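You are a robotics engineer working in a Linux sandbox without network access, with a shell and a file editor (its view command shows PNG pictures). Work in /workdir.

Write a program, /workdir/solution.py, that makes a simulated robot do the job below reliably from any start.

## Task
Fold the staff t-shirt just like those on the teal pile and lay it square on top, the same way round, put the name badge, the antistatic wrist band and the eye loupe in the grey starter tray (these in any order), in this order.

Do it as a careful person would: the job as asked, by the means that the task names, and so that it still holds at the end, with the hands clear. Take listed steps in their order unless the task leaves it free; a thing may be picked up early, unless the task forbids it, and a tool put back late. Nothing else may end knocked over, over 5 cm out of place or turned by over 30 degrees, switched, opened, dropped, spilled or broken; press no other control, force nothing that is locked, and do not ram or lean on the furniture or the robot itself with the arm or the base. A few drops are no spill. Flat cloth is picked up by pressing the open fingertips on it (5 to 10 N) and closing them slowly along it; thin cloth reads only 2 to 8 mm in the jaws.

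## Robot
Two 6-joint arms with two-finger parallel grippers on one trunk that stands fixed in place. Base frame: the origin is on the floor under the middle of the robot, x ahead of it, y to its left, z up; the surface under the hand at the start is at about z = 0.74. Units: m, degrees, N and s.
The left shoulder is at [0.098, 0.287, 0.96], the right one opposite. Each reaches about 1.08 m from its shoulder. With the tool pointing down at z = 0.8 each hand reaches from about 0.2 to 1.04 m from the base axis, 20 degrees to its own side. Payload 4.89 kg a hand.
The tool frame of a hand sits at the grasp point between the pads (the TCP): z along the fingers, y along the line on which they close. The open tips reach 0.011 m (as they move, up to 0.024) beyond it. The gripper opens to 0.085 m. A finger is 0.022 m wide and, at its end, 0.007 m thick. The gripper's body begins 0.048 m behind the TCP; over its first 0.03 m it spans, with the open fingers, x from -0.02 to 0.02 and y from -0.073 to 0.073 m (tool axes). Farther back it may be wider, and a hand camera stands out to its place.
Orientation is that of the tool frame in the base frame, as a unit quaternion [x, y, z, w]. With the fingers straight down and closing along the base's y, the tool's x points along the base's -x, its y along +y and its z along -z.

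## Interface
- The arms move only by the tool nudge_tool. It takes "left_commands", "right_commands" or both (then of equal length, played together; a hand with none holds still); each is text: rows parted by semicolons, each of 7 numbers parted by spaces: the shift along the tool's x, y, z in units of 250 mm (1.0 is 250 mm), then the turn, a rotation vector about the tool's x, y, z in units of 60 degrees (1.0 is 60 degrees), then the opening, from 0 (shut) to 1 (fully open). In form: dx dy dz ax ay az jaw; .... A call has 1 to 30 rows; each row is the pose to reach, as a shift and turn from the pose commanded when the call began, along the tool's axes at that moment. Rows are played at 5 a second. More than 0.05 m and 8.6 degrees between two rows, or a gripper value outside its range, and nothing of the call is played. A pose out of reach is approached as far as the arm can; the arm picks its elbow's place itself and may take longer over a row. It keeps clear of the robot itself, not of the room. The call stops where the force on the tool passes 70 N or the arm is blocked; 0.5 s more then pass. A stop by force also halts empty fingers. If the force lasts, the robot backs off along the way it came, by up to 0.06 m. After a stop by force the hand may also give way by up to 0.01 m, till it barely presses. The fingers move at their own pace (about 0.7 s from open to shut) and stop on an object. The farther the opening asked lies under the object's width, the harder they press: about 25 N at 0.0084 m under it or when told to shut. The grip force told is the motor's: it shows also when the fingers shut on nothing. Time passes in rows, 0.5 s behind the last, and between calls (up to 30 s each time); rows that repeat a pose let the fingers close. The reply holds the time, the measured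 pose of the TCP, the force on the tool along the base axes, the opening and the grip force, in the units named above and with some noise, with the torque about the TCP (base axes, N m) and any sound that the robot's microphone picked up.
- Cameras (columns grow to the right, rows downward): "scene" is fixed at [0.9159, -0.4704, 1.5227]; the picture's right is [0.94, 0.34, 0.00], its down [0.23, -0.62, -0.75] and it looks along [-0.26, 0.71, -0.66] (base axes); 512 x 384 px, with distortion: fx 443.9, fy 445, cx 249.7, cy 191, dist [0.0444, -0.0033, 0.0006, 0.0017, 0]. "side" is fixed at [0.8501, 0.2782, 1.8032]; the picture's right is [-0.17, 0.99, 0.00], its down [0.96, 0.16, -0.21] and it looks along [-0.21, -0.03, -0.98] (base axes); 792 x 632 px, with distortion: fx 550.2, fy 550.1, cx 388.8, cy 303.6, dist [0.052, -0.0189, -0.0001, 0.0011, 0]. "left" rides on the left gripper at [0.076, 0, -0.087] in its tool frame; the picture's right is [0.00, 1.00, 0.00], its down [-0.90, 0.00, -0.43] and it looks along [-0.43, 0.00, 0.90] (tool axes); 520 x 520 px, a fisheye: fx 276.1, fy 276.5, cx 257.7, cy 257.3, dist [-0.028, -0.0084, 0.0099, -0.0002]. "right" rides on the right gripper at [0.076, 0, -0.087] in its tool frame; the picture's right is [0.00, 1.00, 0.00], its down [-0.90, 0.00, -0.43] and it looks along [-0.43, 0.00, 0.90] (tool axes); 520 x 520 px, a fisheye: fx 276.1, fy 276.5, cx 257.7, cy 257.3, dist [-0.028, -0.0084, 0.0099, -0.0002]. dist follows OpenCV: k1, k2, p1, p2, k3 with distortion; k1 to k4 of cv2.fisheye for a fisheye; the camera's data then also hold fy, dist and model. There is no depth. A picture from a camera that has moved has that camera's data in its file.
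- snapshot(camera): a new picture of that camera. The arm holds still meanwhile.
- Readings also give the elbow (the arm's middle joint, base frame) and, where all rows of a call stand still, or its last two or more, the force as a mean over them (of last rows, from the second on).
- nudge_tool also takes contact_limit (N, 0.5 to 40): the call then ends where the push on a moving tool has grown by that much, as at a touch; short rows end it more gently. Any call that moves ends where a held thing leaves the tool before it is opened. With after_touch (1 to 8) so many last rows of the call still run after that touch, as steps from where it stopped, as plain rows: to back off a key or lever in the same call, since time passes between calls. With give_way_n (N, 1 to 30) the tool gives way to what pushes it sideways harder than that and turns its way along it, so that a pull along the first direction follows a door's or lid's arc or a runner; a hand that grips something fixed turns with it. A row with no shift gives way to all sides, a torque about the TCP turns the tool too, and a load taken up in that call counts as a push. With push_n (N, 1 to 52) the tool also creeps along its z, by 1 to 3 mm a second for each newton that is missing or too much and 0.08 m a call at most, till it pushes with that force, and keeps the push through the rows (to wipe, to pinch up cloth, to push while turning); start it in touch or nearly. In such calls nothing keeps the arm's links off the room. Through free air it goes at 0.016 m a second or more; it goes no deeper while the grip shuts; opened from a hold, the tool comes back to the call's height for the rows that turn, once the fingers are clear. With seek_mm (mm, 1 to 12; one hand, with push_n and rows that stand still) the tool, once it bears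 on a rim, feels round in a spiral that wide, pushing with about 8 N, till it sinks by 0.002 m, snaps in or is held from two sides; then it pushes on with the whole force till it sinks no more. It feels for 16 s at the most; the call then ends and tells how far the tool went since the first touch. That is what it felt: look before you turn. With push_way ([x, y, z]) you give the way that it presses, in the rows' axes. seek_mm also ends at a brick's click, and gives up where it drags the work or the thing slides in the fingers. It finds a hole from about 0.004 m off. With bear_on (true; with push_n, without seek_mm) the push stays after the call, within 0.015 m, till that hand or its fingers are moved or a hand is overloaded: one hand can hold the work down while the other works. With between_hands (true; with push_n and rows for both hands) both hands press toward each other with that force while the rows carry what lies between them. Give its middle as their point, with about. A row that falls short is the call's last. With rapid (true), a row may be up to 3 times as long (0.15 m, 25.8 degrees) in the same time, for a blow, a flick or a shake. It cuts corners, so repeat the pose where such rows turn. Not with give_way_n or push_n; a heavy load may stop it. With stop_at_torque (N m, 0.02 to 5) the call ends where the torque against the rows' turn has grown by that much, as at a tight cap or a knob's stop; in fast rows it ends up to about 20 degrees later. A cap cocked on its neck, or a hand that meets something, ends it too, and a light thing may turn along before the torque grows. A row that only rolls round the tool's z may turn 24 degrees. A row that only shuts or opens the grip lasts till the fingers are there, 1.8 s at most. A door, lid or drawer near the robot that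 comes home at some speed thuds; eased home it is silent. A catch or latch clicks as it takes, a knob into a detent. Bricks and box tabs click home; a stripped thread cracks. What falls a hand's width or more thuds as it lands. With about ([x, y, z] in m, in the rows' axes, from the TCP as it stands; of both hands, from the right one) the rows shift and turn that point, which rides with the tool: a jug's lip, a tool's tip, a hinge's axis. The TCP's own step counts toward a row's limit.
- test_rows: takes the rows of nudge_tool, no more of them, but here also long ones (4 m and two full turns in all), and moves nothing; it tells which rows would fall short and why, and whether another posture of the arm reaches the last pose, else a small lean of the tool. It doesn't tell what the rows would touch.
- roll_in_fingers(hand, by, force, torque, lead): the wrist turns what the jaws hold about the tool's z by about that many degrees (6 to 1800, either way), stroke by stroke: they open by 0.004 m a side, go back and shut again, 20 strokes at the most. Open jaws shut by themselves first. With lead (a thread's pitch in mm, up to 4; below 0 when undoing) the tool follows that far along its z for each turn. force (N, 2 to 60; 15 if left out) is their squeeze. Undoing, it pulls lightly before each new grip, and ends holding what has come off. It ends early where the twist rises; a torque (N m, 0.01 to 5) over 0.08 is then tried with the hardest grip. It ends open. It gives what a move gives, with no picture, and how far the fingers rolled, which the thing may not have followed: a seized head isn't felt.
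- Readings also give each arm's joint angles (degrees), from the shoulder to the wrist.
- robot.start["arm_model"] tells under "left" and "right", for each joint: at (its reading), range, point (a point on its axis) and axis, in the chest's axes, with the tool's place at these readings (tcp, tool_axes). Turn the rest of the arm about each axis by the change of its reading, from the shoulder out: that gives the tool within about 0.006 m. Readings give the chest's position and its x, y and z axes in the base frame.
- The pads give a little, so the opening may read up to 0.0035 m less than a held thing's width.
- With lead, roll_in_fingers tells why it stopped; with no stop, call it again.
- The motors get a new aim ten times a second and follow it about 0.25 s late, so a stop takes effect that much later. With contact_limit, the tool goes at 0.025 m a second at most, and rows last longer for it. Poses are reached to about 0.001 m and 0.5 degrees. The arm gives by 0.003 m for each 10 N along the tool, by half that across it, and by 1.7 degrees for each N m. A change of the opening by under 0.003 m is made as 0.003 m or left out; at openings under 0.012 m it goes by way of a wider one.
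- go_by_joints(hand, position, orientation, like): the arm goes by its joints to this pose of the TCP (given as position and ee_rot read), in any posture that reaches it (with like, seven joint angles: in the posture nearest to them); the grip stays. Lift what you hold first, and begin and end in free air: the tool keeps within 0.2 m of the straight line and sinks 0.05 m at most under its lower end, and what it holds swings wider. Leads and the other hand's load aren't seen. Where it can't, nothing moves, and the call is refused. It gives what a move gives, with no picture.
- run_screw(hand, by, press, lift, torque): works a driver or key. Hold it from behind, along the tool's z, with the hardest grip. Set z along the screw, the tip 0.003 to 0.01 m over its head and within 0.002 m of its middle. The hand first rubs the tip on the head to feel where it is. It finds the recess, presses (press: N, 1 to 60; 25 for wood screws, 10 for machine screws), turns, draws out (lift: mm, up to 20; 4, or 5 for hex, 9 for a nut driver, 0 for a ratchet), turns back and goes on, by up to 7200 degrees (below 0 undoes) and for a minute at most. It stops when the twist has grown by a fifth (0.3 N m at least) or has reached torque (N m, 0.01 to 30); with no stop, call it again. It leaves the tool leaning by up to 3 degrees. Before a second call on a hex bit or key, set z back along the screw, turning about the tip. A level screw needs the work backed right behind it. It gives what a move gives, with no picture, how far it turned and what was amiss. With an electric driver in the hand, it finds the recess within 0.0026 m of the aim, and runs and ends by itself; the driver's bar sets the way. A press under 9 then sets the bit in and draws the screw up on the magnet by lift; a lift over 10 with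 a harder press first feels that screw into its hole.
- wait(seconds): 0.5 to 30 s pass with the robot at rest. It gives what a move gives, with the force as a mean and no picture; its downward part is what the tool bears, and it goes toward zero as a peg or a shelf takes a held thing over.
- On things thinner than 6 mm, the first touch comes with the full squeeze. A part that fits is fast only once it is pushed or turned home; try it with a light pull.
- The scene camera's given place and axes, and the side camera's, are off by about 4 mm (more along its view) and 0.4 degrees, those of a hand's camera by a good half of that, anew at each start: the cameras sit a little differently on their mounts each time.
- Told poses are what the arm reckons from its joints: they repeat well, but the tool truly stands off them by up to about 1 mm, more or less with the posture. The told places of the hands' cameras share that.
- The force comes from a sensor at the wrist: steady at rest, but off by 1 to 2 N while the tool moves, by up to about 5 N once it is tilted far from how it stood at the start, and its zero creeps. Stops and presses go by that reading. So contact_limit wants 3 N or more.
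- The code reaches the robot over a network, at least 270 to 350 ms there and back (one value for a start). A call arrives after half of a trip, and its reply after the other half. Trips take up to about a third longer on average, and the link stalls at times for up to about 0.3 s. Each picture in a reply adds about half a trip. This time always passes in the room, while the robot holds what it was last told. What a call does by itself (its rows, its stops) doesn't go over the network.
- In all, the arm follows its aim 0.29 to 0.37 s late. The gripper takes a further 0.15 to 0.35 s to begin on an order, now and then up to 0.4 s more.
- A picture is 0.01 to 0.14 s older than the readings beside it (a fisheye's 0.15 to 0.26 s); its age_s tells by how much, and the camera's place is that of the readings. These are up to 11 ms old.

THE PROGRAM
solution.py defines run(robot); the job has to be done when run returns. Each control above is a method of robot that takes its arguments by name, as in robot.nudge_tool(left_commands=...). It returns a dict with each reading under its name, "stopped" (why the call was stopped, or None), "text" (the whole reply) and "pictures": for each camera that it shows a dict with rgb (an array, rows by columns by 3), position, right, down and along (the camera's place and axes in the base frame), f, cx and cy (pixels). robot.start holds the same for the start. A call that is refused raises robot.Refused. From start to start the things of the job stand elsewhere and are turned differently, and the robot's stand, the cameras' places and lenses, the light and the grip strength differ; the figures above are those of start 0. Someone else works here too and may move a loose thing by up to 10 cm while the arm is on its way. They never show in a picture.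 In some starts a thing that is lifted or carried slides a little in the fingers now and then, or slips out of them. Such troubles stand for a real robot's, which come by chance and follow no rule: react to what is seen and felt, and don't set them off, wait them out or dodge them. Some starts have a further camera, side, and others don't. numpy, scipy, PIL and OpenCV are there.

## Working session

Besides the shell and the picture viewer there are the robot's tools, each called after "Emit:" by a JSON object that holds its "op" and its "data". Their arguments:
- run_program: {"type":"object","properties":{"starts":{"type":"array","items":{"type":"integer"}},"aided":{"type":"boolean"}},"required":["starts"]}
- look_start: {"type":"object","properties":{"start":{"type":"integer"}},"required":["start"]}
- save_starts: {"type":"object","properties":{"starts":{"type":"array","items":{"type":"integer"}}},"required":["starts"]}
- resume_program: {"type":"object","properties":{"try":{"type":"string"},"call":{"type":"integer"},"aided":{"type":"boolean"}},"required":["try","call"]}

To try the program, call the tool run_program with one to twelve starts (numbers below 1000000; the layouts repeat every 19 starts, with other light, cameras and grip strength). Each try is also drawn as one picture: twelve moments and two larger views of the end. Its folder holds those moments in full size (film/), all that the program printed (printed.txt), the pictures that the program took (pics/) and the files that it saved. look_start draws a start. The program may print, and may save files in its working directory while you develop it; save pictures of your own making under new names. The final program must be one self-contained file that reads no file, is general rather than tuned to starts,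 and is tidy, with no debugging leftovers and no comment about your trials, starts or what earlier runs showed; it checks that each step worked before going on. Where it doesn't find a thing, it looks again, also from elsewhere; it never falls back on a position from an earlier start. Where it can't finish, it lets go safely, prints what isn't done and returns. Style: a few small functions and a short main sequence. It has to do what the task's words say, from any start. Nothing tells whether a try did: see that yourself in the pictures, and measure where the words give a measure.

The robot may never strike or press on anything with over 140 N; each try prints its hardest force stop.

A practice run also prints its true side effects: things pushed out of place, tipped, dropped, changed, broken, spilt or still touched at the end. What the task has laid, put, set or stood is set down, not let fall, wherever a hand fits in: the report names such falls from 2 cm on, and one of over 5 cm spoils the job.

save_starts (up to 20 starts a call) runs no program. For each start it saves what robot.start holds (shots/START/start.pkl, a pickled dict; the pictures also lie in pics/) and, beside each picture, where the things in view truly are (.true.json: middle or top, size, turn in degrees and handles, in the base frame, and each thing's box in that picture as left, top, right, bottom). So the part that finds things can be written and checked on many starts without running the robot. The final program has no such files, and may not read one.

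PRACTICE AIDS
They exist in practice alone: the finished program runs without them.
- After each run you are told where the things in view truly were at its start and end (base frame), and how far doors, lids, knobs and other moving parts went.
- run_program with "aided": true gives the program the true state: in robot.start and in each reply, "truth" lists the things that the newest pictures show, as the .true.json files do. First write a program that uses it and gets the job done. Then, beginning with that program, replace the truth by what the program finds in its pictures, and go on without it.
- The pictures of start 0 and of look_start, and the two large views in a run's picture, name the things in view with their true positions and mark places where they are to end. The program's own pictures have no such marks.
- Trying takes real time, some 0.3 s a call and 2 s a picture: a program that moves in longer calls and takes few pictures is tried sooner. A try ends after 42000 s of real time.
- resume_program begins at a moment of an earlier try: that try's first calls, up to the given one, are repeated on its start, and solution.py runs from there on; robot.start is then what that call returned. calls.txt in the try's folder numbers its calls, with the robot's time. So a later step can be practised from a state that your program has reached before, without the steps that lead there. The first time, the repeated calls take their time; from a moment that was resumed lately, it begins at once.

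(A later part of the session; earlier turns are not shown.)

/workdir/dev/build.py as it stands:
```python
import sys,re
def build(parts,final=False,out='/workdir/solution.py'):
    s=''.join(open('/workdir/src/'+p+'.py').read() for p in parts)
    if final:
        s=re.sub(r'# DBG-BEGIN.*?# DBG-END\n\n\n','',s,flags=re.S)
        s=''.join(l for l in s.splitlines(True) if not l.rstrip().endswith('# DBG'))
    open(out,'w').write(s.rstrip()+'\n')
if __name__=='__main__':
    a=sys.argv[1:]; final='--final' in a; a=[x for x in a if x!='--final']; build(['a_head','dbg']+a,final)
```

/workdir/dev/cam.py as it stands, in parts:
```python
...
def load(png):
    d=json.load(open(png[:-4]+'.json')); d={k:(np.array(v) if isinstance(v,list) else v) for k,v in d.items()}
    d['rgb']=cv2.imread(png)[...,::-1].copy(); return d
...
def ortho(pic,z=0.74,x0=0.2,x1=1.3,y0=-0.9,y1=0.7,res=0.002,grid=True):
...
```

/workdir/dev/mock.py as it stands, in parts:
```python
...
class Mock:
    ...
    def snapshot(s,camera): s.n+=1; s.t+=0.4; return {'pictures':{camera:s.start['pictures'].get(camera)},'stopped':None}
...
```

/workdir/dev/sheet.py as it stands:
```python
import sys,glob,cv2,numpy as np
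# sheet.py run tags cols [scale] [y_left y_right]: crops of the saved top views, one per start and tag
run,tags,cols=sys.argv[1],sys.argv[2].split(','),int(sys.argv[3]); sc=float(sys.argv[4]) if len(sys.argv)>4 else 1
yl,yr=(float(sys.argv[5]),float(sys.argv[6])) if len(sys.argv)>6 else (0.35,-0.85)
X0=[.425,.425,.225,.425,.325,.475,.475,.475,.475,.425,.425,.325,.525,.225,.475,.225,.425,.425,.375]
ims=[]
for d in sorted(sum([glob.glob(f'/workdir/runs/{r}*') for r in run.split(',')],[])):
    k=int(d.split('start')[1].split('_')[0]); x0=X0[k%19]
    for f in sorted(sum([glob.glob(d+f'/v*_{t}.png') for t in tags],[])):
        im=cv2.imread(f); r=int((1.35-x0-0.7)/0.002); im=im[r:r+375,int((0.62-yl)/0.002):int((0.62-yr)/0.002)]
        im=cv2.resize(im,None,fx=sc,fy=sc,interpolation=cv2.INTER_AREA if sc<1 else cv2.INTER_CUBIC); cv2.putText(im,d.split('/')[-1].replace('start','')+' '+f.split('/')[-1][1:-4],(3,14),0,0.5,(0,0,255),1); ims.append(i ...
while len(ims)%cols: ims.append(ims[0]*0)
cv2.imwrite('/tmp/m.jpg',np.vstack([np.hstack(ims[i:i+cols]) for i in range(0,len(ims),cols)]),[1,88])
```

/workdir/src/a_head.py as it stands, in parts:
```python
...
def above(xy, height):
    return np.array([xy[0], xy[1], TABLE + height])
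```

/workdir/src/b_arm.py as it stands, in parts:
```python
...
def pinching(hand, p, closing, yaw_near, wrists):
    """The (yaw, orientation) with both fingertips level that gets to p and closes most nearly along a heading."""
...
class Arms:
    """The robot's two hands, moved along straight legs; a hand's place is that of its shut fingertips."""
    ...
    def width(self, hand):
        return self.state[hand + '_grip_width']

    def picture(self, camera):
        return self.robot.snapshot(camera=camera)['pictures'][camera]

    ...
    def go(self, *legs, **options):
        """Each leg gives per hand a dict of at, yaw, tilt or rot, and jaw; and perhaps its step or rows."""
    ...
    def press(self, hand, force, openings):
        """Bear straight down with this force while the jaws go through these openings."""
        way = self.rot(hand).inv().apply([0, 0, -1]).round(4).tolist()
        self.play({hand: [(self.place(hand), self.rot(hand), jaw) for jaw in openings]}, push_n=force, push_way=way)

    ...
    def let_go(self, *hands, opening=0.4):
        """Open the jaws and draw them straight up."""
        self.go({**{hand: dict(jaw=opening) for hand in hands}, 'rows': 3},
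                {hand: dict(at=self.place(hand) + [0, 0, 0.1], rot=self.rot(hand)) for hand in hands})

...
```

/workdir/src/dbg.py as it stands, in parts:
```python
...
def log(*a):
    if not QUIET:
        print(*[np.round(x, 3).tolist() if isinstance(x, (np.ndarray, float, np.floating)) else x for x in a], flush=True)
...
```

View /tmp/m.jpg

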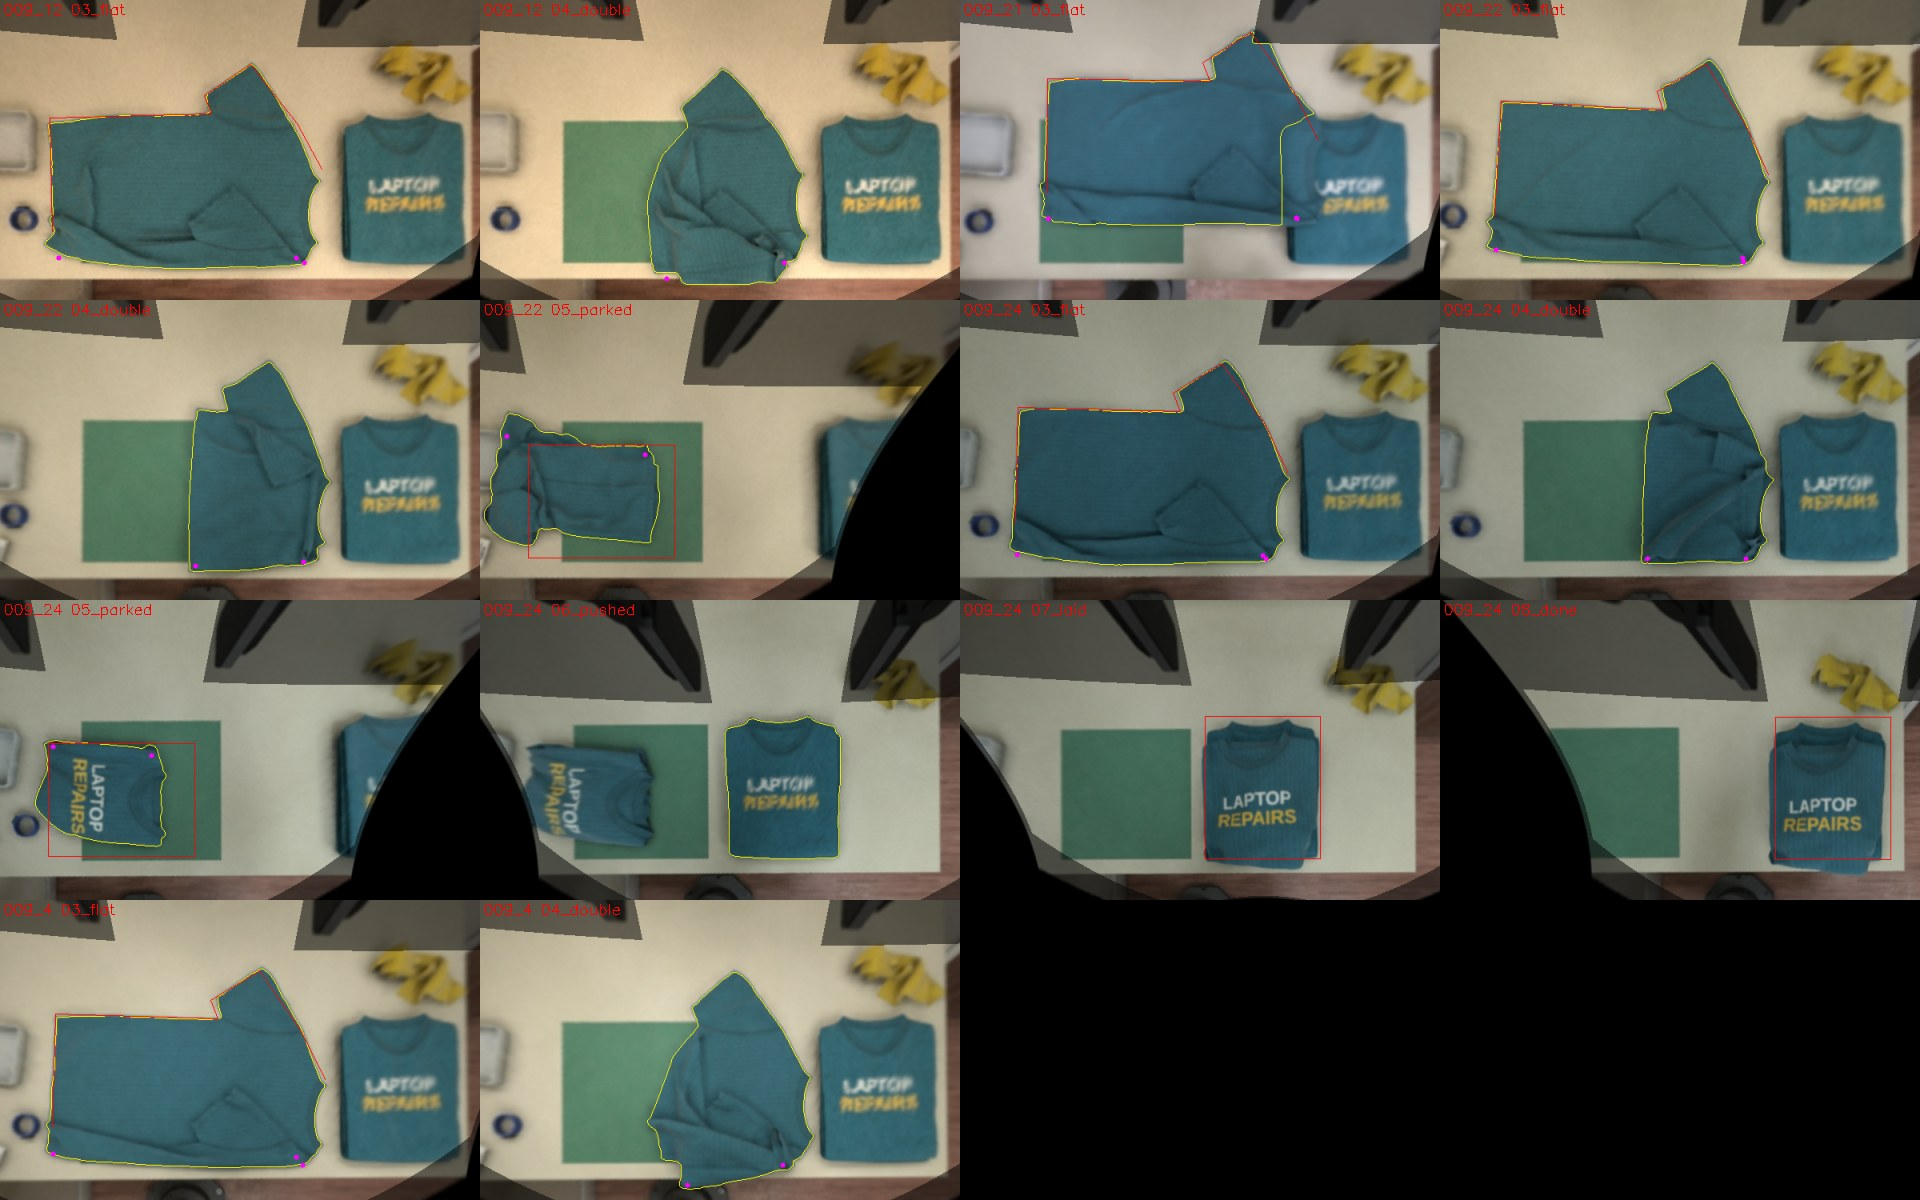

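```bash
cd /workdir; ls runs/009_start24/pics | grep png | tr '\n' ' '; python3 - <<'E'
import cv2,glob,numpy as np
fs=sorted(glob.glob('/workdir/runs/009_start24/pics/*.png'))[4:]
fs=fs[6:]
ims=[]
for f in fs:
    im=cv2.imread(f); im=cv2.resize(im,(520,520 if im.shape[0]==520 else 390)); c=np.zeros((520,520,3),np.uint8); c[:im.shape[0]]=im; cv2.putText(c,f.split('/')[-1],(5,20),0,0.6,(0,0,255),2); ims.append(c)
while len(ims)%4: ims.append(ims[0]*0)
cv2.imwrite('/tmp/m.jpg',np.vstack([np.hstack(ims[i:i+4]) for i in range(0,len(ims),4)]),[1,88])
E
grep -v own runs/009_start24/trace.txt | tail -32 | cut -c1-150; grep -v own runs/009_start0/trace.txt | tail -3 | cut -c1-150;  grep -v own runs/009_start21/trace.txt | tail -3 | cut -c1-150
```

```text
000_left.png 000_right.png 000_scene.png 000_side.png 002_right.png 004_right.png 007_right.png 014_left.png 025_right.png 039_right.png 050_right.png 059_scene.png 065_right.png 071_right.png 080_scene.png 086_right.png 092_right.png 094_right.png    t=106.9/1587 l[0.539, 0.208, 0.766] f[0.5, -1.3, 7.0] w1.9 r[0.753, 0.186, 0.771] f[0.8, 0.0, 0.5] w43.3 {'push_n': 7, 'push_way': [-0.004, 0.0, 1.
   t=110.7/1669 l[0.539, 0.208, 0.766] f[1.0, -1.0, 7.0] w1.9 r[0.754, 0.186, 0.768] f[0.7, 0.2, 6.3] w3.7 {'push_n': 7, 'push_way': [-0.255, 0.0011, 
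   t=117.0/1795 l[0.525, -0.412, 0.783] f[-0.3, 0.0, -0.3] w1.9 r[0.738, -0.431, 0.785] f[-0.6, 0.7, 0.5] w3.7  
   t=119.8/1839 l[0.525, -0.412, 0.883] f[-0.1, 0.3, -1.1] w34.0 r[0.738, -0.431, 0.885] f[0.0, -0.2, -0.1] w33.7  
   t=124.8/1843 l[0.449, 0.3, 1.105] f[0.0, 0.1, -0.9] w34.0 r[0.698, -0.302, 1.224] f[0.2, -0.1, 0.3] w85.1  
   t=129.7/1863 l[0.529, -0.17, 0.778] f[0.0, 0.6, 0.5] w42.9 r[0.528, -0.415, 0.778] f[0.1, 0.0, 0.7] w43.3  
   t=137.4/2054 l[0.53, -0.17, 0.774] f[1.4, -0.1, 7.0] w7.0 r[0.528, -0.415, 0.778] f[0.4, 0.2, 0.8] w43.3 {'push_n': 7, 'push_way': [-0.0028, 0.0, 1
   t=145.8/2245 l[0.53, -0.17, 0.774] f[1.3, -0.2, 6.9] w6.7 r[0.528, -0.416, 0.772] f[-0.5, 0.1, 7.9] w4.4 {'push_n': 7, 'push_way': [0.0, 0.0028, 1.
   t=152.8/2392 l[0.798, 0.215, 1.289] f[-0.7, -0.9, -1.3] w5.2 r[0.791, -0.035, 1.291] f[0.2, 0.1, 0.9] w3.7  
   t=154.3/2426 l[0.796, 0.217, 1.293] f[0.0, -0.8, -1.9] w5.2 r[0.794, -0.035, 1.291] f[-0.3, 0.0, 0.9] w3.7  
   t=161.7/2571 l[0.79, 0.217, 0.798] f[-0.9, -0.2, 0.3] w5.2 r[0.787, -0.033, 0.797] f[-0.3, 0.7, 0.2] w3.3  
   t=163.7/2611 l[0.804, 0.215, 0.78] f[-1.3, 0.3, 3.9] w4.4 r[0.804, -0.03, 0.78] f[-0.7, 0.7, 0.8] w3.3  
   t=166.5/2645 l[0.804, 0.215, 0.879] f[0.2, 0.9, 0.1] w34.4 r[0.805, -0.03, 0.88] f[0.0, 0.0, 0.2] w34.4  
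   t=170.2/2647 l[0.451, 0.301, 1.105] f[0.2, 0.5, 0.1] w34.4 r[0.671, -0.006, 1.164] f[0.5, -0.2, 0.7] w85.1  
   t=177.8/2654 l[0.451, 0.301, 1.105] f[0.1, 0.5, 0.0] w34.4 r[0.704, -0.75, 0.765] f[0.1, -3.9, 7.4] w85.5  
   t=181.4/2661 l[0.45, 0.301, 1.105] f[0.2, 0.4, 0.0] w34.4 r[0.704, -0.559, 0.766] f[-0.6, -9.3, 17.8] w88.1  
   t=183.4/2663 l[0.451, 0.301, 1.105] f[-0.7, 0.3, 0.0] w34.4 r[0.702, -0.583, 0.894] f[0.0, 0.5, 0.4] w85.1  
   t=186.8/2665 l[0.451, 0.301, 1.105] f[-0.6, 0.2, -0.2] w34.4 r[0.723, -0.394, 1.124] f[-0.4, -0.4, -0.1] w85.1  
   t=191.4/2676 l[0.81, 0.215, 0.78] f[0.0, 0.5, 0.3] w42.5 r[0.788, -0.03, 0.778] f[0.0, 0.3, 1.2] w43.3  
   t=199.6/2793 l[0.809, 0.214, 0.773] f[-1.7, 0.3, 6.8] w6.3 r[0.788, -0.03, 0.778] f[-0.4, 0.1, 1.0] w43.3 {'push_n': 7, 'push_way': [0.0028, -0.005
   t=208.8/2956 l[0.809, 0.215, 0.773] f[-1.4, -1.2, 7.2] w6.3 r[0.788, -0.03, 0.77] f[-1.7, -0.5, 7.1] w7.8 {'push_n': 7, 'push_way': [0.0, 0.0, 1.0]
   t=216.7/3052 l[0.534, -0.159, 1.32] f[-0.8, -0.2, -2.0] w4.8 r[0.757, -0.241, 1.324] f[0.4, 0.7, 0.2] w6.3  
   t=220.2/3100 l[0.533, -0.27, 1.322] f[-1.1, -0.5, -1.8] w4.8 r[0.779, -0.281, 1.326] f[-0.4, 0.4, 0.7] w6.3  
   t=227.6/3208 l[0.54, -0.293, 0.83] f[-0.1, -0.2, 0.2] w4.4 r[0.784, -0.296, 0.83] f[0.3, -0.5, 0.6] w6.3  
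   t=228.8/3230 l[0.54, -0.28, 0.816] f[-0.1, -2.6, 4.6] w4.8 r[0.786, -0.278, 0.815] f[-1.1, -2.6, 3.7] w7.0  
   t=232.3/3284 l[0.539, -0.279, 0.913] f[-0.4, 0.6, -0.7] w33.7 r[0.786, -0.279, 0.913] f[0.0, -0.1, 0.1] w34.0  
   t=236.4/3288 l[0.449, 0.299, 1.103] f[-0.6, 0.3, 0.0] w33.7 r[0.682, -0.408, 1.143] f[0.1, 0.2, 0.4] w84.7  
   t=243.9/3309 l[0.449, 0.3, 1.103] f[-1.2, 1.1, -0.1] w33.7 r[0.708, -0.41, 0.761] f[0.8, 1.2, -0.9] w84.7  
   t=245.7/3333 l[0.449, 0.3, 1.103] f[-1.0, 1.0, -0.1] w33.7 r[0.705, -0.469, 0.76] f[0.3, 1.5, 0.0] w85.1  
   t=247.7/3341 l[0.449, 0.3, 1.103] f[-0.7, 0.7, 0.1] w33.7 r[0.705, -0.44, 0.904] f[0.6, -0.4, 0.3] w84.7  
   t=251.0/3344 l[0.449, 0.3, 1.103] f[-0.7, 0.6, 0.2] w33.7 r[0.723, -0.634, 1.144] f[0.2, 0.6, 0.0] w85.1  
   t=254.3/3347 l[0.449, 0.3, 1.103] f[-0.4, 0.5, -0.4] w33.7 r[0.752, -0.334, 0.914] f[-0.1, 0.4, 0.8] w84.7  
   t=13.4/44 l[0.411, 0.381, 1.115] f[0.1, 0.3, -0.2] w85.1 r[0.568, -0.237, 0.773] f[-0.4, -0.3, 0.4] w42.9  
   t=21.0/396 l[0.411, 0.381, 1.115] f[-0.1, 0.7, 0.0] w85.1 r[0.568, -0.237, 0.768] f[-0.4, 0.0, 7.5] w6.4 {'push_n': 7, 'push_way': [-0.0066, 0.0029
   t=25.0/493 l[0.45, 0.3, 1.104] f[0.0, 0.3, -0.5] w85.1 r[0.629, -0.05, 1.382] f[-2.3, 1.3, 3.2] w0.0  stopped in row 16 (right hand): the held thin
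   t=101.4/1550 l[0.378, 0.126, 0.772] f[-0.1, -0.2, 0.2] w42.4 r[0.574, 0.121, 0.774] f[0.0, -0.2, -0.5] w43.2  
   t=105.0/1631 l[0.379, 0.127, 0.767] f[1.3, -1.6, 6.4] w0.0 r[0.574, 0.12, 0.774] f[0.1, 0.0, -0.1] w43.2 {'push_n': 7, 'push_way': [-0.004, 0.004, 
   t=114.0/1822 l[0.378, 0.127, 0.767] f[1.2, -1.3, 6.3] w0.0 r[0.574, 0.12, 0.767] f[-0.2, -0.9, 7.6] w2.9 {'push_n': 7, 'push_way': [-0.1038, 0.0003
```

View /tmp/m.jpg

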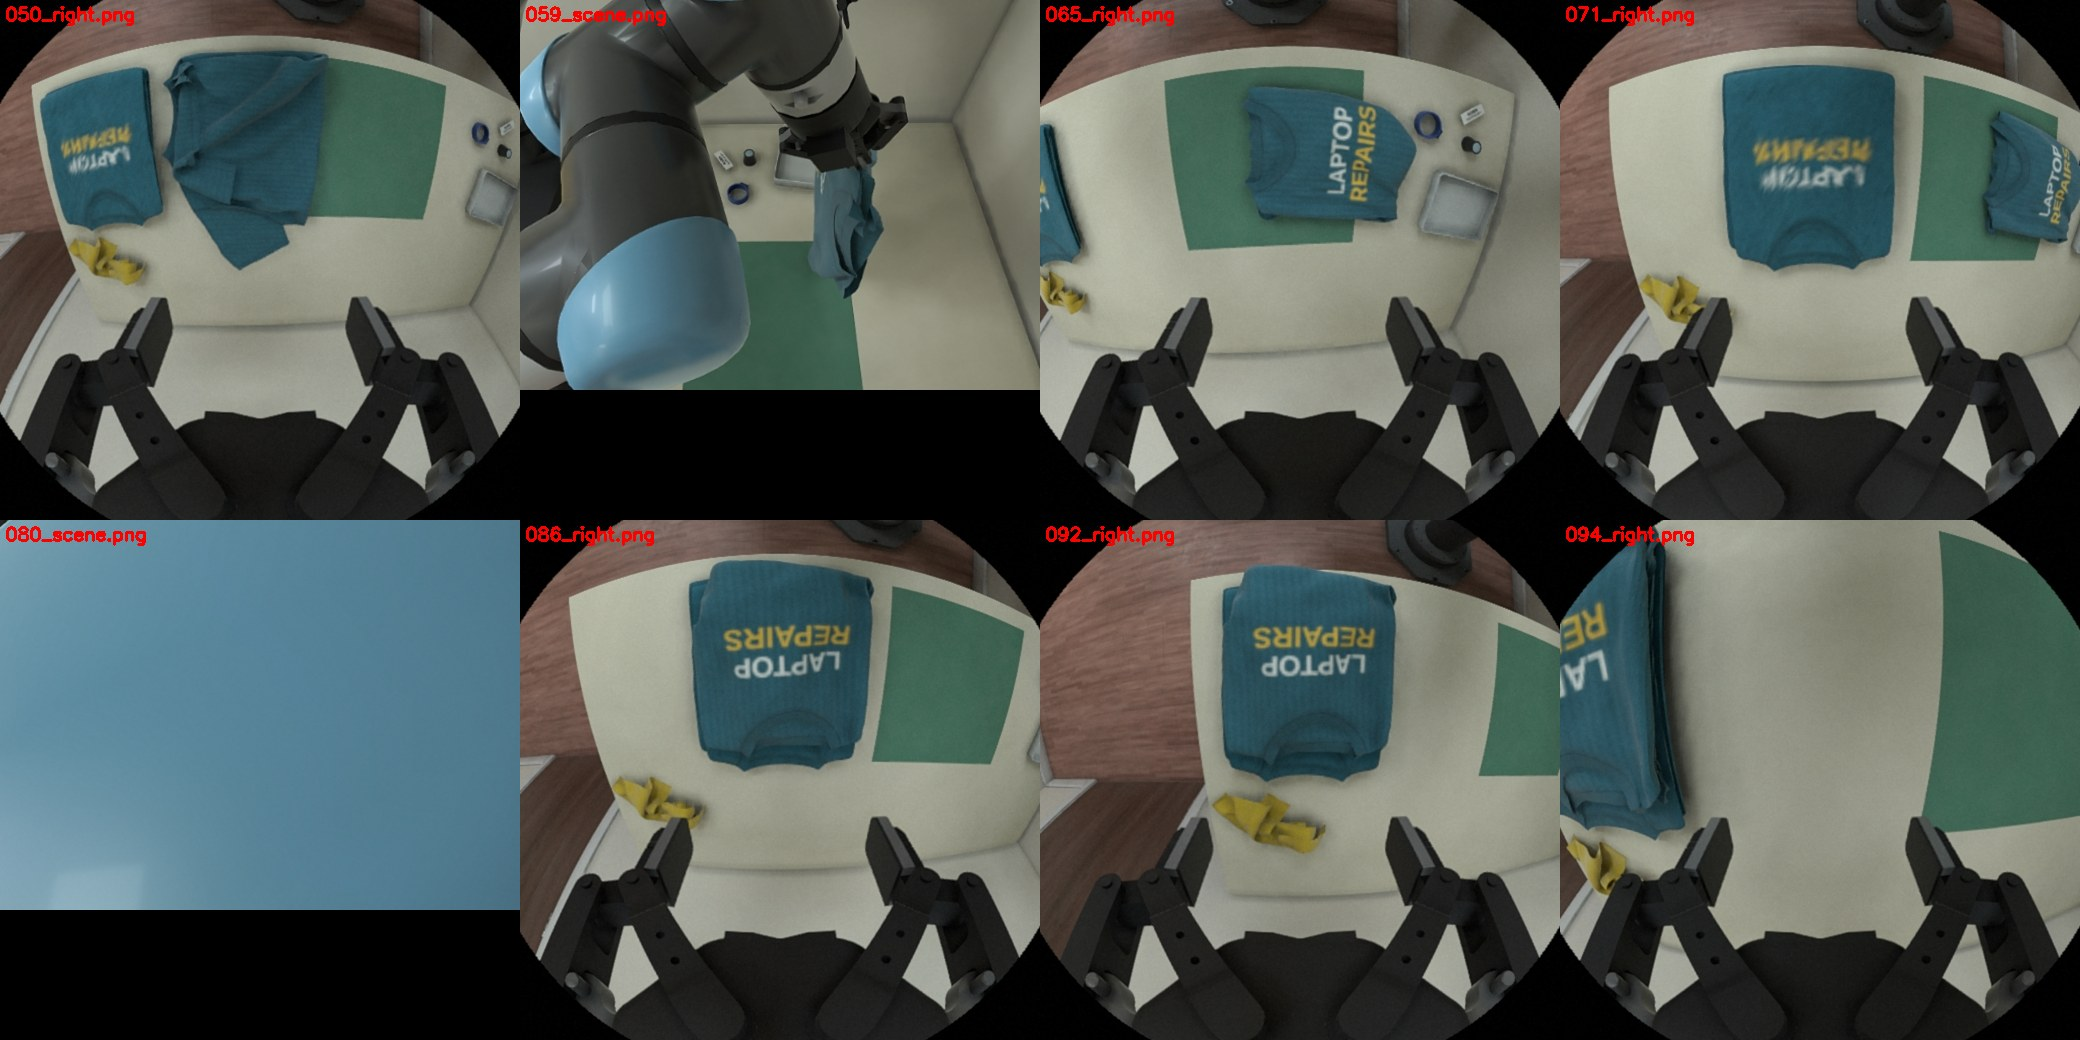

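```bash
cd /workdir; grep -n "t=" runs/009_start22/trace.txt | sed -n '20,34p' | cut -c1-170; python3 - <<'E'
import sys; sys.path.insert(0,'dev'); import cam,cv2,numpy as np,glob
ims=[]
for k,names,box in ((21,['039'],(0.33,0.53,0.0,0.2)),(22,['039'],(0.43,0.63,0.08,0.28)),(24,['039'],(0.48,0.68,0.08,0.28)),(22,['039','050'],(0.43,0.63,-0.5,-0.3)),(24,['039','050'],(0.48,0.68,-0.5,-0.3)),(12,['039'],(0.53,0.73,-0.5,-0.3))):
    fs=sorted(glob.glob(f'runs/009_start{k}/pics/*right.png'))
    for n in names:
        f=fs[5 if n=='039' else 6]
        im=cam.ortho(cam.load(f),0.745,*box,res=0.0005); im=cv2.convertScaleAbs(im,alpha=1.6); cv2.putText(im,f'{k} {f[-13:]}',(5,390),0,0.6,(0,0,255),2); ims.append(im[:400,:400])
cv2.imwrite('/tmp/m.jpg',np.vstack([np.hstack(ims[i:i+4]) for i in (0,4)]),[1,88])
E
cat runs/009_start22/calls.txt | tr '\n' ';' | cut -c1-1500
```

```text
39:   t=87.6/1379 l[0.561, 0.214, 0.879] f[0.1, -0.1, 0.3] w33.7 r[0.472, -0.408, 0.876] f[0.2, 0.4, -0.5] w34.4  
41:   t=92.2/1384 l[0.449, 0.301, 1.103] f[0.1, -0.6, 0.4] w33.7 r[0.643, -0.201, 1.224] f[-0.4, 0.1, -0.4] w85.1  
43:   t=97.2/1396 l[0.499, 0.208, 0.772] f[-0.5, -0.1, 0.9] w42.8 r[0.717, 0.191, 0.772] f[-0.5, 0.0, 0.5] w43.2  
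45:   t=101.9/1475 l[0.5, 0.208, 0.767] f[0.5, -0.3, 5.5] w2.0 r[0.717, 0.191, 0.772] f[-0.4, -0.1, 0.5] w43.2 {'push_n': 7, 'push_way': [-0.0061, -0.0038, 1.0]} 
47:   t=110.6/1683 l[0.5, 0.208, 0.767] f[-0.4, -1.1, 7.5] w2.0 r[0.717, 0.191, 0.766] f[0.5, -0.2, 7.1] w5.2 {'push_n': 7, 'push_way': [0.0041, 0.0039, 1.0]} 
49:   t=117.0/1811 l[0.469, -0.408, 0.782] f[0.1, 0.6, 1.5] w2.0 r[0.687, -0.429, 0.783] f[-0.6, 0.5, 0.1] w4.9  
51:   t=119.8/1859 l[0.468, -0.408, 0.883] f[0.1, 0.1, 0.3] w34.0 r[0.687, -0.429, 0.883] f[-0.5, 0.3, -0.4] w34.0  
53:   t=124.6/1867 l[0.45, 0.3, 1.102] f[-0.5, -0.2, 0.2] w34.0 r[0.642, -0.301, 1.224] f[-0.3, -0.3, -0.5] w85.1  
55:   t=129.3/1885 l[0.458, -0.139, 0.778] f[-0.1, 0.2, 1.9] w42.8 r[0.472, -0.41, 0.777] f[-0.5, 0.3, 0.8] w42.5  
57:   t=138.4/2065 l[0.459, -0.139, 0.77] f[0.6, -0.6, 6.4] w2.9 r[0.471, -0.41, 0.777] f[-0.4, 0.0, 1.1] w42.5 {'push_n': 7, 'push_way': [-0.0041, 0.0044, 1.0]} 
59:   t=143.0/2153 l[0.459, -0.139, 0.77] f[-1.0, 0.8, 8.8] w2.9 r[0.471, -0.41, 0.773] f[-1.4, 0.1, 6.6] w2.9 {'push_n': 7, 'push_way': [-0.0015, -0.0042, 1.0]} 
61:   t=150.0/2247 l[0.747, 0.214, 1.291] f[0.4, -0.3, -0.5] w2.3 r[0.744, -0.057, 1.289] f[0.0, 0.2, -0.6] w2.9  
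63:   t=151.3/2261 l[0.746, 0.217, 1.294] f[0.2, -0.1, -0.4] w2.3 r[0.743, -0.059, 1.293] f[-0.1, 0.6, -0.4] w2.9  
65:   t=158.9/2390 l[0.735, 0.214, 0.797] f[-0.9, -0.1, 1.3] w2.3 r[0.735, -0.055, 0.797] f[-0.6, -0.1, -0.2] w2.9  
67:   t=160.1/2417 l[0.751, 0.216, 0.781] f[-1.0, -0.4, 2.1] w2.3 r[0.75, -0.056, 0.781] f[-1.2, -0.5, 0.3] w2.9  
1 2.6 s nudge_tool;2 2.9 s snapshot;3 4.7 s nudge_tool;4 5.1 s snapshot;5 8.7 s nudge_tool;6 9.0 s snapshot;7 13.4 s nudge_tool;8 19.4 s nudge_tool;9 24.9 s nudge_tool;10 28.7 s nudge_tool;11 29.0 s snapshot;12 33.3 s nudge_tool;13 41.5 s nudge_tool;14 45.8 s nudge_tool;15 49.8 s nudge_tool;16 52.3 s nudge_tool;17 56.1 s nudge_tool;18 56.5 s snapshot;19 62.8 s nudge_tool;20 66.3 s nudge_tool;21 70.8 s nudge_tool;22 75.0 s nudge_tool;23 82.0 s nudge_tool;24 84.0 s nudge_tool;25 87.6 s nudge_tool;26 92.2 s nudge_tool;27 92.5 s snapshot;28 97.2 s nudge_tool;29 101.9 s nudge_tool;30 110.6 s nudge_tool;31 117.0 s nudge_tool;32 119.8 s nudge_tool;33 124.6 s nudge_tool;34 124.9 s snapshot;35 129.3 s nudge_tool;36 138.4 s nudge_tool;37 143.0 s nudge_tool;38 150.0 s nudge_tool;39 151.3 s nudge_tool;40 151.7 s snapshot;41 158.9 s nudge_tool;42 160.1 s nudge_tool;43 163.2 s nudge_tool;44 167.2 s nudge_tool;45 167.5 s snapshot;46 174.8 s nudge_tool;47 178.1 s nudge_tool;48 179.5 s nudge_tool;
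```

View /tmp/m.jpg

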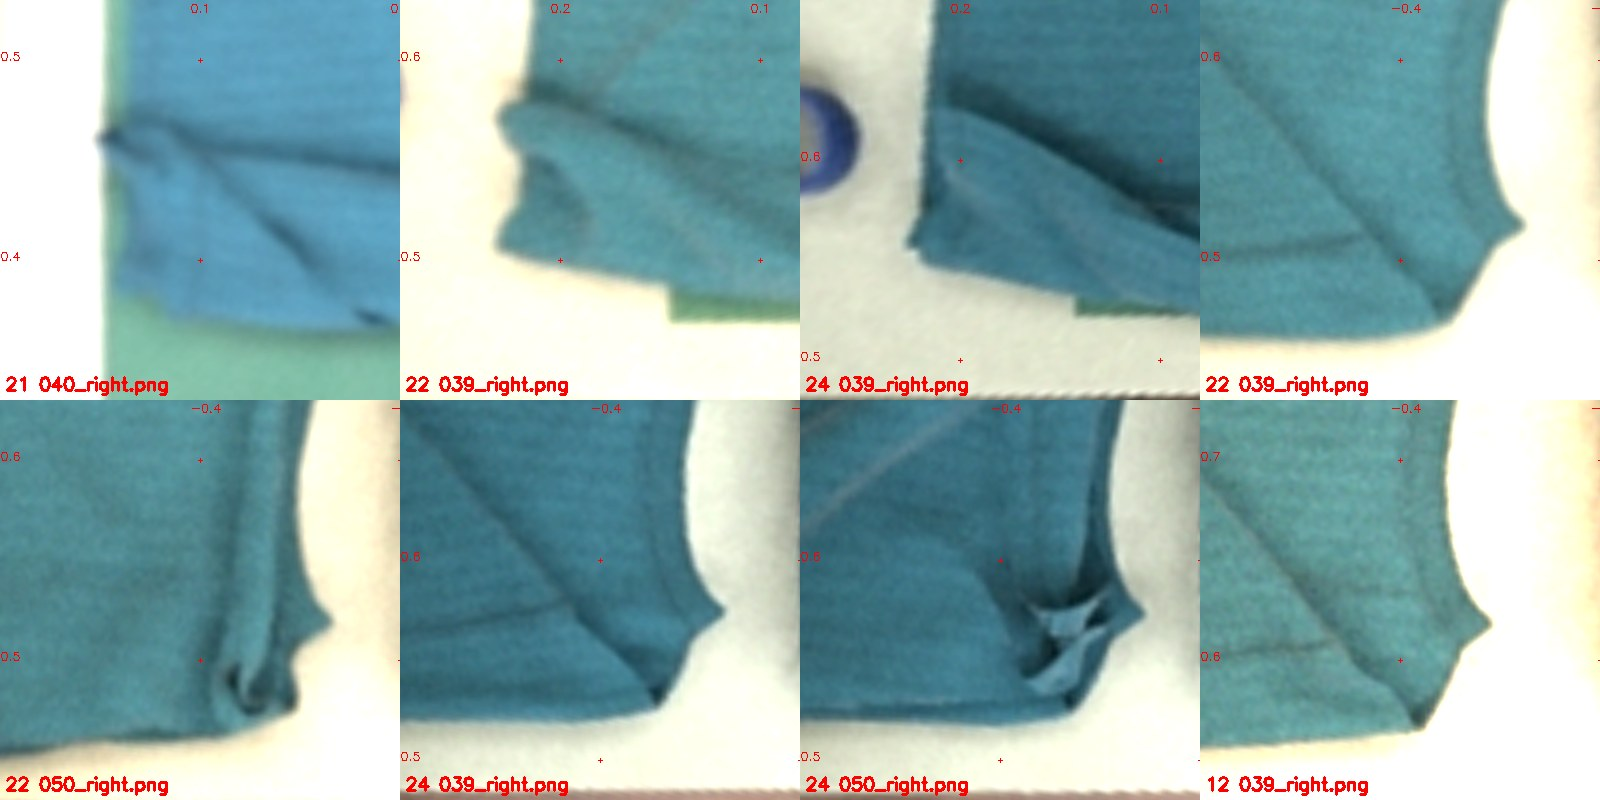

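```bash
cd /workdir; cat > src/x4.py <<'E'
TRIALS = [((0.490, -0.405), 0, 0.7, 9), ((0.478, -0.40), 90, 0.7, 9), ((0.50, -0.40), 0, 1.0, 14)]


def run(robot):
    arms = Arms(robot)
    arms.go({'left': dict(at=[0.44, -0.19, 0.83], yaw=-75, tilt=45, jaw=1)})
    for xy, closing, opening, force in TRIALS:
        p = above(xy, 0.012)
        yaw, rot = pinching('right', p, closing, -45, [])
        arms.go({'right': dict(at=p + [0, 0, 0.07], yaw=yaw, rot=rot, jaw=opening)}, {'right': dict(at=p, rot=rot), 'step': 0.02})
        arms.picture('left')
        arms.press('right', force, opening * np.array([1, 1, 0.8, 0.6, 0.4, 0.2, 0, 0]))
        w = arms.width('right')
        arms.picture('left')
        arms.go({'right': dict(at=p + [0.02, 0, 0.09], rot=rot), 'step': 0.03})
        t = [t for t in robot.snapshot(camera='left')['truth'] if 'staff' in t['name']][0]
        log(xy, closing, opening, force, 'w', w, arms.width('right'), 'neck', t['neck'], 'hem', t['own_corners'][0])
        arms.go({'right': dict(at=p + [0, 0, 0.005], rot=rot), 'step': 0.03})
        arms.let_go('right', opening=opening)
E
python3 dev/build.py b_arm c_see x4
```

```text
(no output)
```

Emit:
{"op": "resume_program", "data": {"try": "009_start22", "call": 33, "aided": true}}

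```text
start 22: the program ran to its end; ended at 185 s after 25 calls; force stops 0; side effects: none; picture: runs/010_start22/film.png
truly, at the start (base frame, m): teal staff t-shirt middle [0.625, -0.138, 0.784], its own corners (two of the hem, then the upper outer ends) [[0.531, -0.125, 0.744], [0.64, -0.122, 0.742], [0.518, -0.246, 0.752], [0.572, -0.064, 0.741]], the middle of its top edge [0.726, -0.195, 0.744], 12% lying open; name badge middle [0.496, 0.344, 0.748], turned 163.0 degrees; grey starter tray inside top [0.727, 0.387, 0.744], turned -95.0 degrees; antistatic wrist band middle [0.585, 0.312, 0.749], turned -86.0 degrees; eye loupe middle [0.575, 0.43, 0.757], turned -67.0 degrees
truly, at the end (base frame, m): teal staff t-shirt middle [0.604, -0.314, 0.752], its own corners (two of the hem, then the upper outer ends) [[0.506, -0.453, 0.764], [0.595, -0.348, 0.763], [0.909, -0.373, 0.75], [0.601, -0.309, 0.751]], the middle of its top edge [0.556, -0.473, 0.742], 38% lying open; name badge middle [0.496, 0.344, 0.748], turned 163.0 degrees; grey starter tray inside top [0.727, 0.387, 0.744], turned -95.0 degrees; antistatic wrist band middle [0.585, 0.312, 0.749], turned -86.0 degrees; eye loupe middle [0.575, 0.43, 0.757], turned -67.0 degrees; folded teal t-shirt middle [0.655, -0.634, 0.769], turned -89.0 degrees; folded teal t-shirt middle [0.661, -0.641, 0.749], turned -91.0 degrees
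(0.49, -0.405) 0 0.7 9 w 0.008 0.007 neck [0.592, -0.455, 0.75] hem [0.532, -0.428, 0.8]
(0.478, -0.4) 90 0.7 9 w 0.008 0.008 neck [0.594, -0.459, 0.772] hem [0.532, -0.436, 0.824]
(0.5, -0.4) 0 1.0 14 w 0.012 0.011 neck [0.553, -0.464, 0.767] hem [0.53, -0.447, 0.835]
```

```bash
cd /workdir; cat > dev/pics.py <<'E'
import cv2,glob,numpy as np,sys
# pics.py pattern first cols [crop l t r b] [scale]
fs=sorted(glob.glob('/workdir/runs/'+sys.argv[1]))[int(sys.argv[2]):]; cols=int(sys.argv[3])
l,t,r,b=map(int,sys.argv[4:8]) if len(sys.argv)>7 else (0,0,520,520); sc=float(sys.argv[8]) if len(sys.argv)>8 else 1
ims=[]
for f in fs:
    im=cv2.imread(f); c=np.zeros((640,800,3),np.uint8); c[:im.shape[0],:im.shape[1]]=im
    c=cv2.resize(c[t:b,l:r],None,fx=sc,fy=sc,interpolation=cv2.INTER_CUBIC if sc>1 else cv2.INTER_AREA); cv2.putText(c,f.split('/')[-3].replace('start','')+' '+f.split('/')[-1][:-4],(5,16),0,0.5,(0,0,255),1); ims.append(c)
while len(ims)%cols: ims.append(ims[0]*0)
cv2.imwrite('/tmp/m.jpg',np.vstack([np.hstack(ims[i:i+cols]) for i in range(0,len(ims),cols)]),[1,88]); print(len(fs))
E
ls runs/010_start22/pics/*.png; python3 dev/pics.py '010_start22/pics/*left.png' -9 3 100 60 420 320 1.7
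```

```text
runs/010_start22/pics/054_left.png
runs/010_start22/pics/057_left.png
runs/010_start22/pics/059_left.png
runs/010_start22/pics/064_left.png
runs/010_start22/pics/066_left.png
runs/010_start22/pics/068_left.png
runs/010_start22/pics/073_left.png
runs/010_start22/pics/076_left.png
runs/010_start22/pics/078_left.png
9
```

View /tmp/m.jpg

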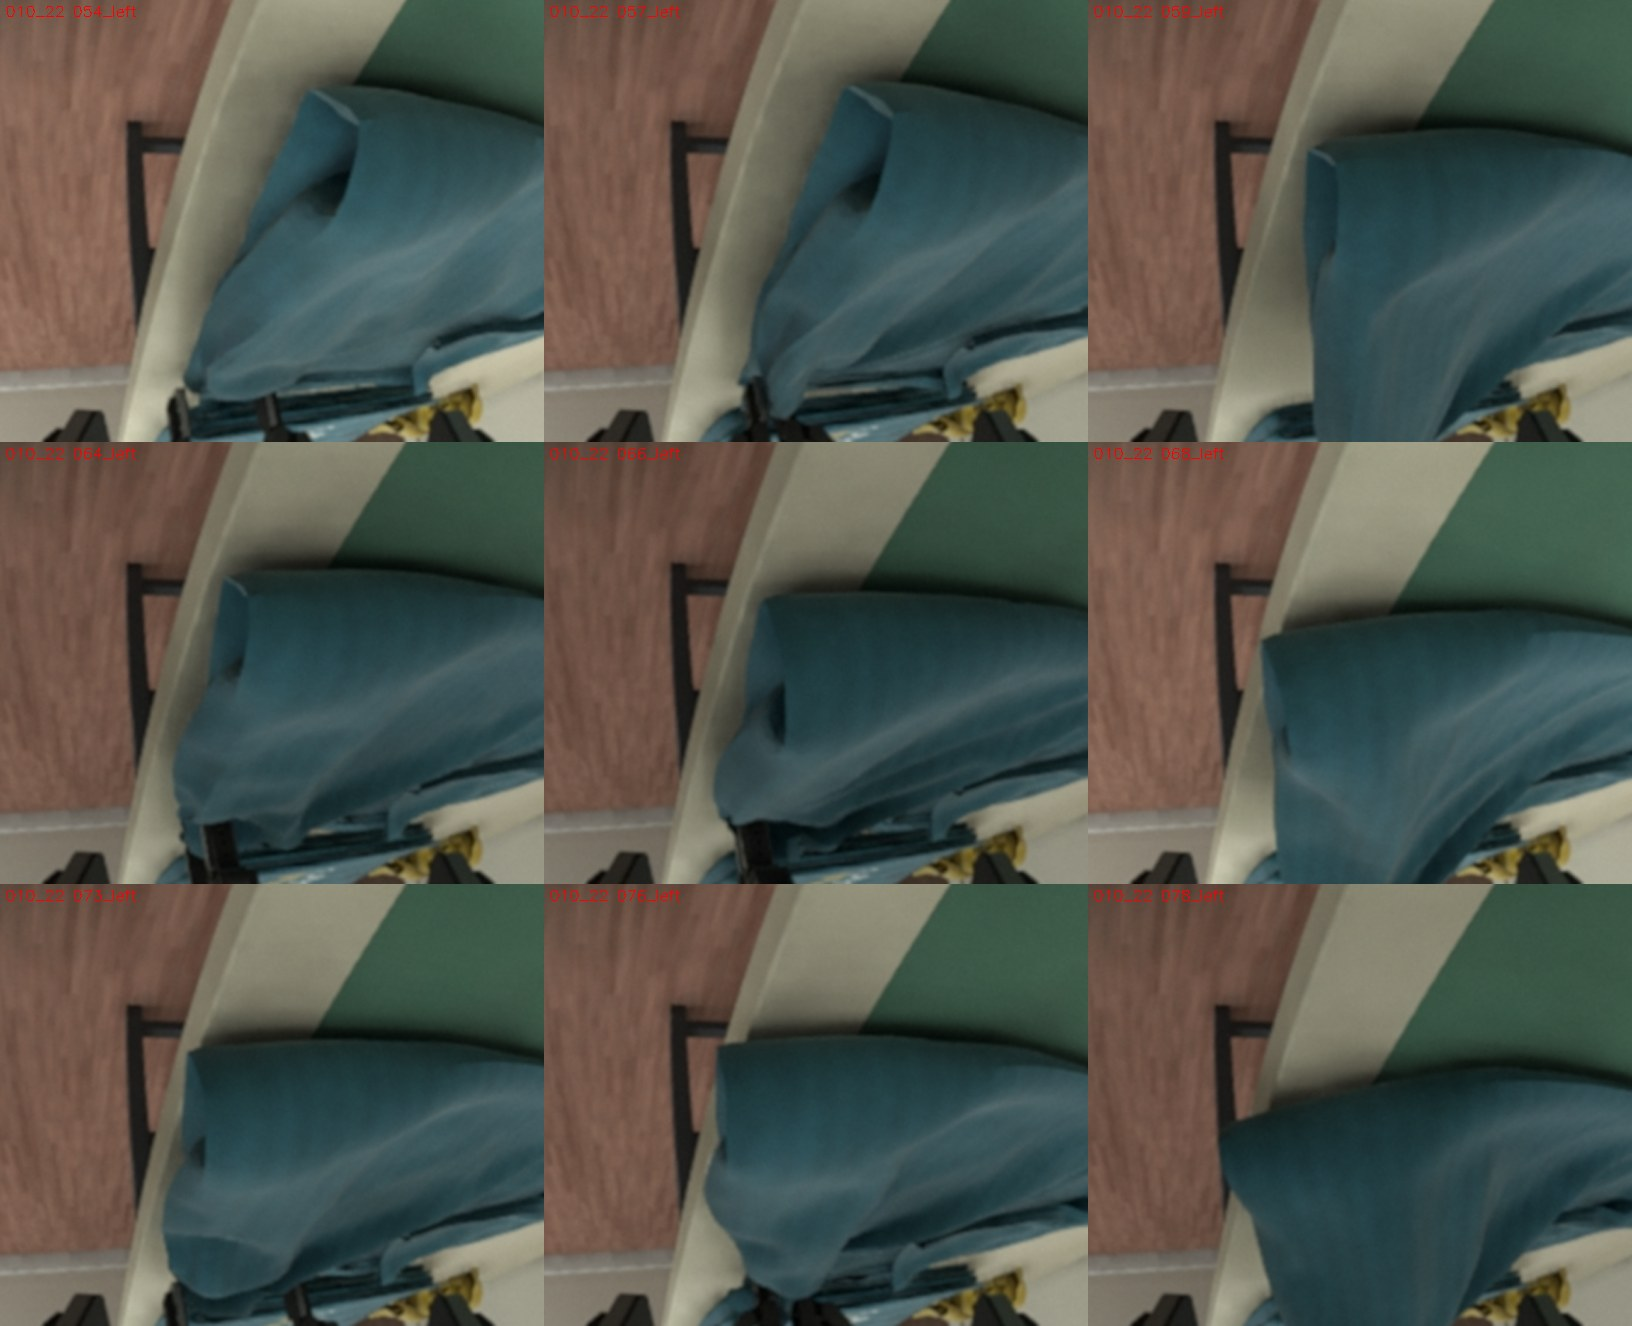

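```bash
cd /workdir; python3 dev/sheet.py 009 trail,diagonal 4 0.8; grep -A1 "t=" runs/009_start22/trace.txt | sed -n '7,30p' | cut -c1-200
```

```text
   t=13.4/48 l[0.321, 0.46, 1.074] f[-0.1, -0.1, 0.3] w85.1 r[0.538, -0.252, 0.775] f[-0.1, -0.1, 0.4] w43.2  
        own [[0.531, -0.125, 0.744], [0.64, -0.122, 0.742], [0.518, -0.246, 0.751], [0.572, -0.064, 0.741]] neck [0.726, -0.195, 0.744] open 0.12 top 0.884
   t=19.4/343 l[0.321, 0.46, 1.074] f[0.2, -0.1, 0.4] w85.1 r[0.539, -0.252, 0.768] f[0.6, 0.1, 7.6] w2.3 {'push_n': 7, 'push_way': [-0.0031, -0.0065, 1.0]} 
        own [[0.531, -0.125, 0.744], [0.64, -0.122, 0.742], [0.536, -0.256, 0.744], [0.572, -0.064, 0.741]] neck [0.726, -0.195, 0.744] open 0.11 top 0.884
   t=24.9/463 l[0.45, 0.3, 1.104] f[0.2, -0.4, 0.1] w85.1 r[0.644, 0.016, 1.534] f[0.4, 2.2, -2.7] w2.3  
        own [[0.628, 0.097, 0.793], [0.679, -0.037, 1.012], [0.661, 0.03, 1.523], [0.725, -0.035, 0.867]] neck [0.618, -0.063, 1.187] open 0.08 top 1.553
   t=28.7/528 l[0.64, 0.081, 1.044] f[-0.5, 0.2, 0.1] w85.1 r[0.651, -0.419, 1.142] f[0.2, 0.9, -0.6] w2.3  
        own [[0.695, 0.073, 0.759], [0.682, -0.271, 0.745], [0.656, -0.42, 1.118], [0.715, -0.147, 0.741]] neck [0.646, -0.438, 0.767] open 0.2 top 1.143
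   t=33.3/609 l[0.692, 0.054, 0.77] f[0.0, -0.4, 0.4] w42.5 r[0.651, -0.419, 1.142] f[0.4, 0.5, -0.4] w2.3  
        own [[0.7, 0.072, 0.755], [0.682, -0.271, 0.745], [0.656, -0.42, 1.117], [0.715, -0.147, 0.741]] neck [0.647, -0.437, 0.766] open 0.2 top 1.143
   t=41.5/719 l[0.692, 0.053, 0.766] f[-1.5, 0.2, 6.8] w5.6 r[0.651, -0.419, 1.142] f[0.3, 0.7, -0.6] w2.3 {'push_n': 7, 'push_way': [0.0001, -0.0028, 1.0]} 
        own [[0.687, 0.07, 0.75], [0.682, -0.271, 0.745], [0.656, -0.42, 1.117], [0.715, -0.147, 0.741]] neck [0.647, -0.437, 0.766] open 0.19 top 1.143
   t=45.8/768 l[0.877, 0.205, 1.244] f[2.6, 0.3, -0.2] w4.9 r[0.879, -0.538, 1.248] f[1.4, 1.7, -1.6] w2.3  
        own [[0.884, 0.217, 1.225], [0.87, -0.101, 0.914], [0.893, -0.543, 1.228], [0.9, -0.039, 0.78]] neck [0.875, -0.382, 0.906] open 0.16 top 1.253
   t=49.8/812 l[0.507, 0.2, 0.813] f[0.2, -0.4, 0.1] w4.9 r[0.506, -0.533, 0.834] f[-0.1, 0.3, 0.3] w2.3  
        own [[0.5, 0.216, 0.797], [0.792, -0.105, 0.742], [0.503, -0.536, 0.809], [0.932, -0.049, 0.741]] neck [0.814, -0.392, 0.742] open 0.62 top 0.829
   t=52.3/844 l[0.507, 0.2, 0.813] f[0.2, -0.2, 0.1] w4.9 r[0.506, -0.534, 0.933] f[0.1, -0.1, -0.8] w34.4  
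        own [[0.5, 0.216, 0.797], [0.791, -0.105, 0.742], [0.507, -0.524, 0.792], [0.932, -0.049, 0.741]] neck [0.816, -0.392, 0.742] open 0.62 top 0.817
   t=56.1/892 l[0.507, 0.2, 0.813] f[-0.1, -0.4, 0.1] w4.9 r[0.725, -0.252, 1.185] f[-0.6, 0.2, -0.1] w84.8  
        own [[0.5, 0.216, 0.797], [0.791, -0.105, 0.742], [0.507, -0.524, 0.792], [0.932, -0.049, 0.741]] neck [0.816, -0.392, 0.742] open 0.62 top 0.817
   t=62.8/992 l[0.507, 0.2, 0.813] f[-0.4, -0.4, 0.1] w4.9 r[0.879, -0.271, 0.769] f[-0.1, 0.1, 0.2] w42.8  
        own [[0.5, 0.216, 0.797], [0.791, -0.105, 0.742], [0.507, -0.524, 0.792], [0.932, -0.049, 0.741]] neck [0.816, -0.392, 0.742] open 0.62 top 0.817
   t=66.3/1046 l[0.507, 0.2, 0.813] f[-0.6, -0.4, 0.3] w4.9 r[0.88, -0.271, 0.766] f[-0.4, -0.3, 7.3] w3.6 {'push_n': 7, 'push_way': [0.0063, -0.0005, 1.0]} 
        own [[0.5, 0.216, 0.797], [0.791, -0.104, 0.742], [0.51, -0.521, 0.789], [0.942, -0.065, 0.741]] neck [0.827, -0.384, 0.742] open 0.62 top 0.815
```

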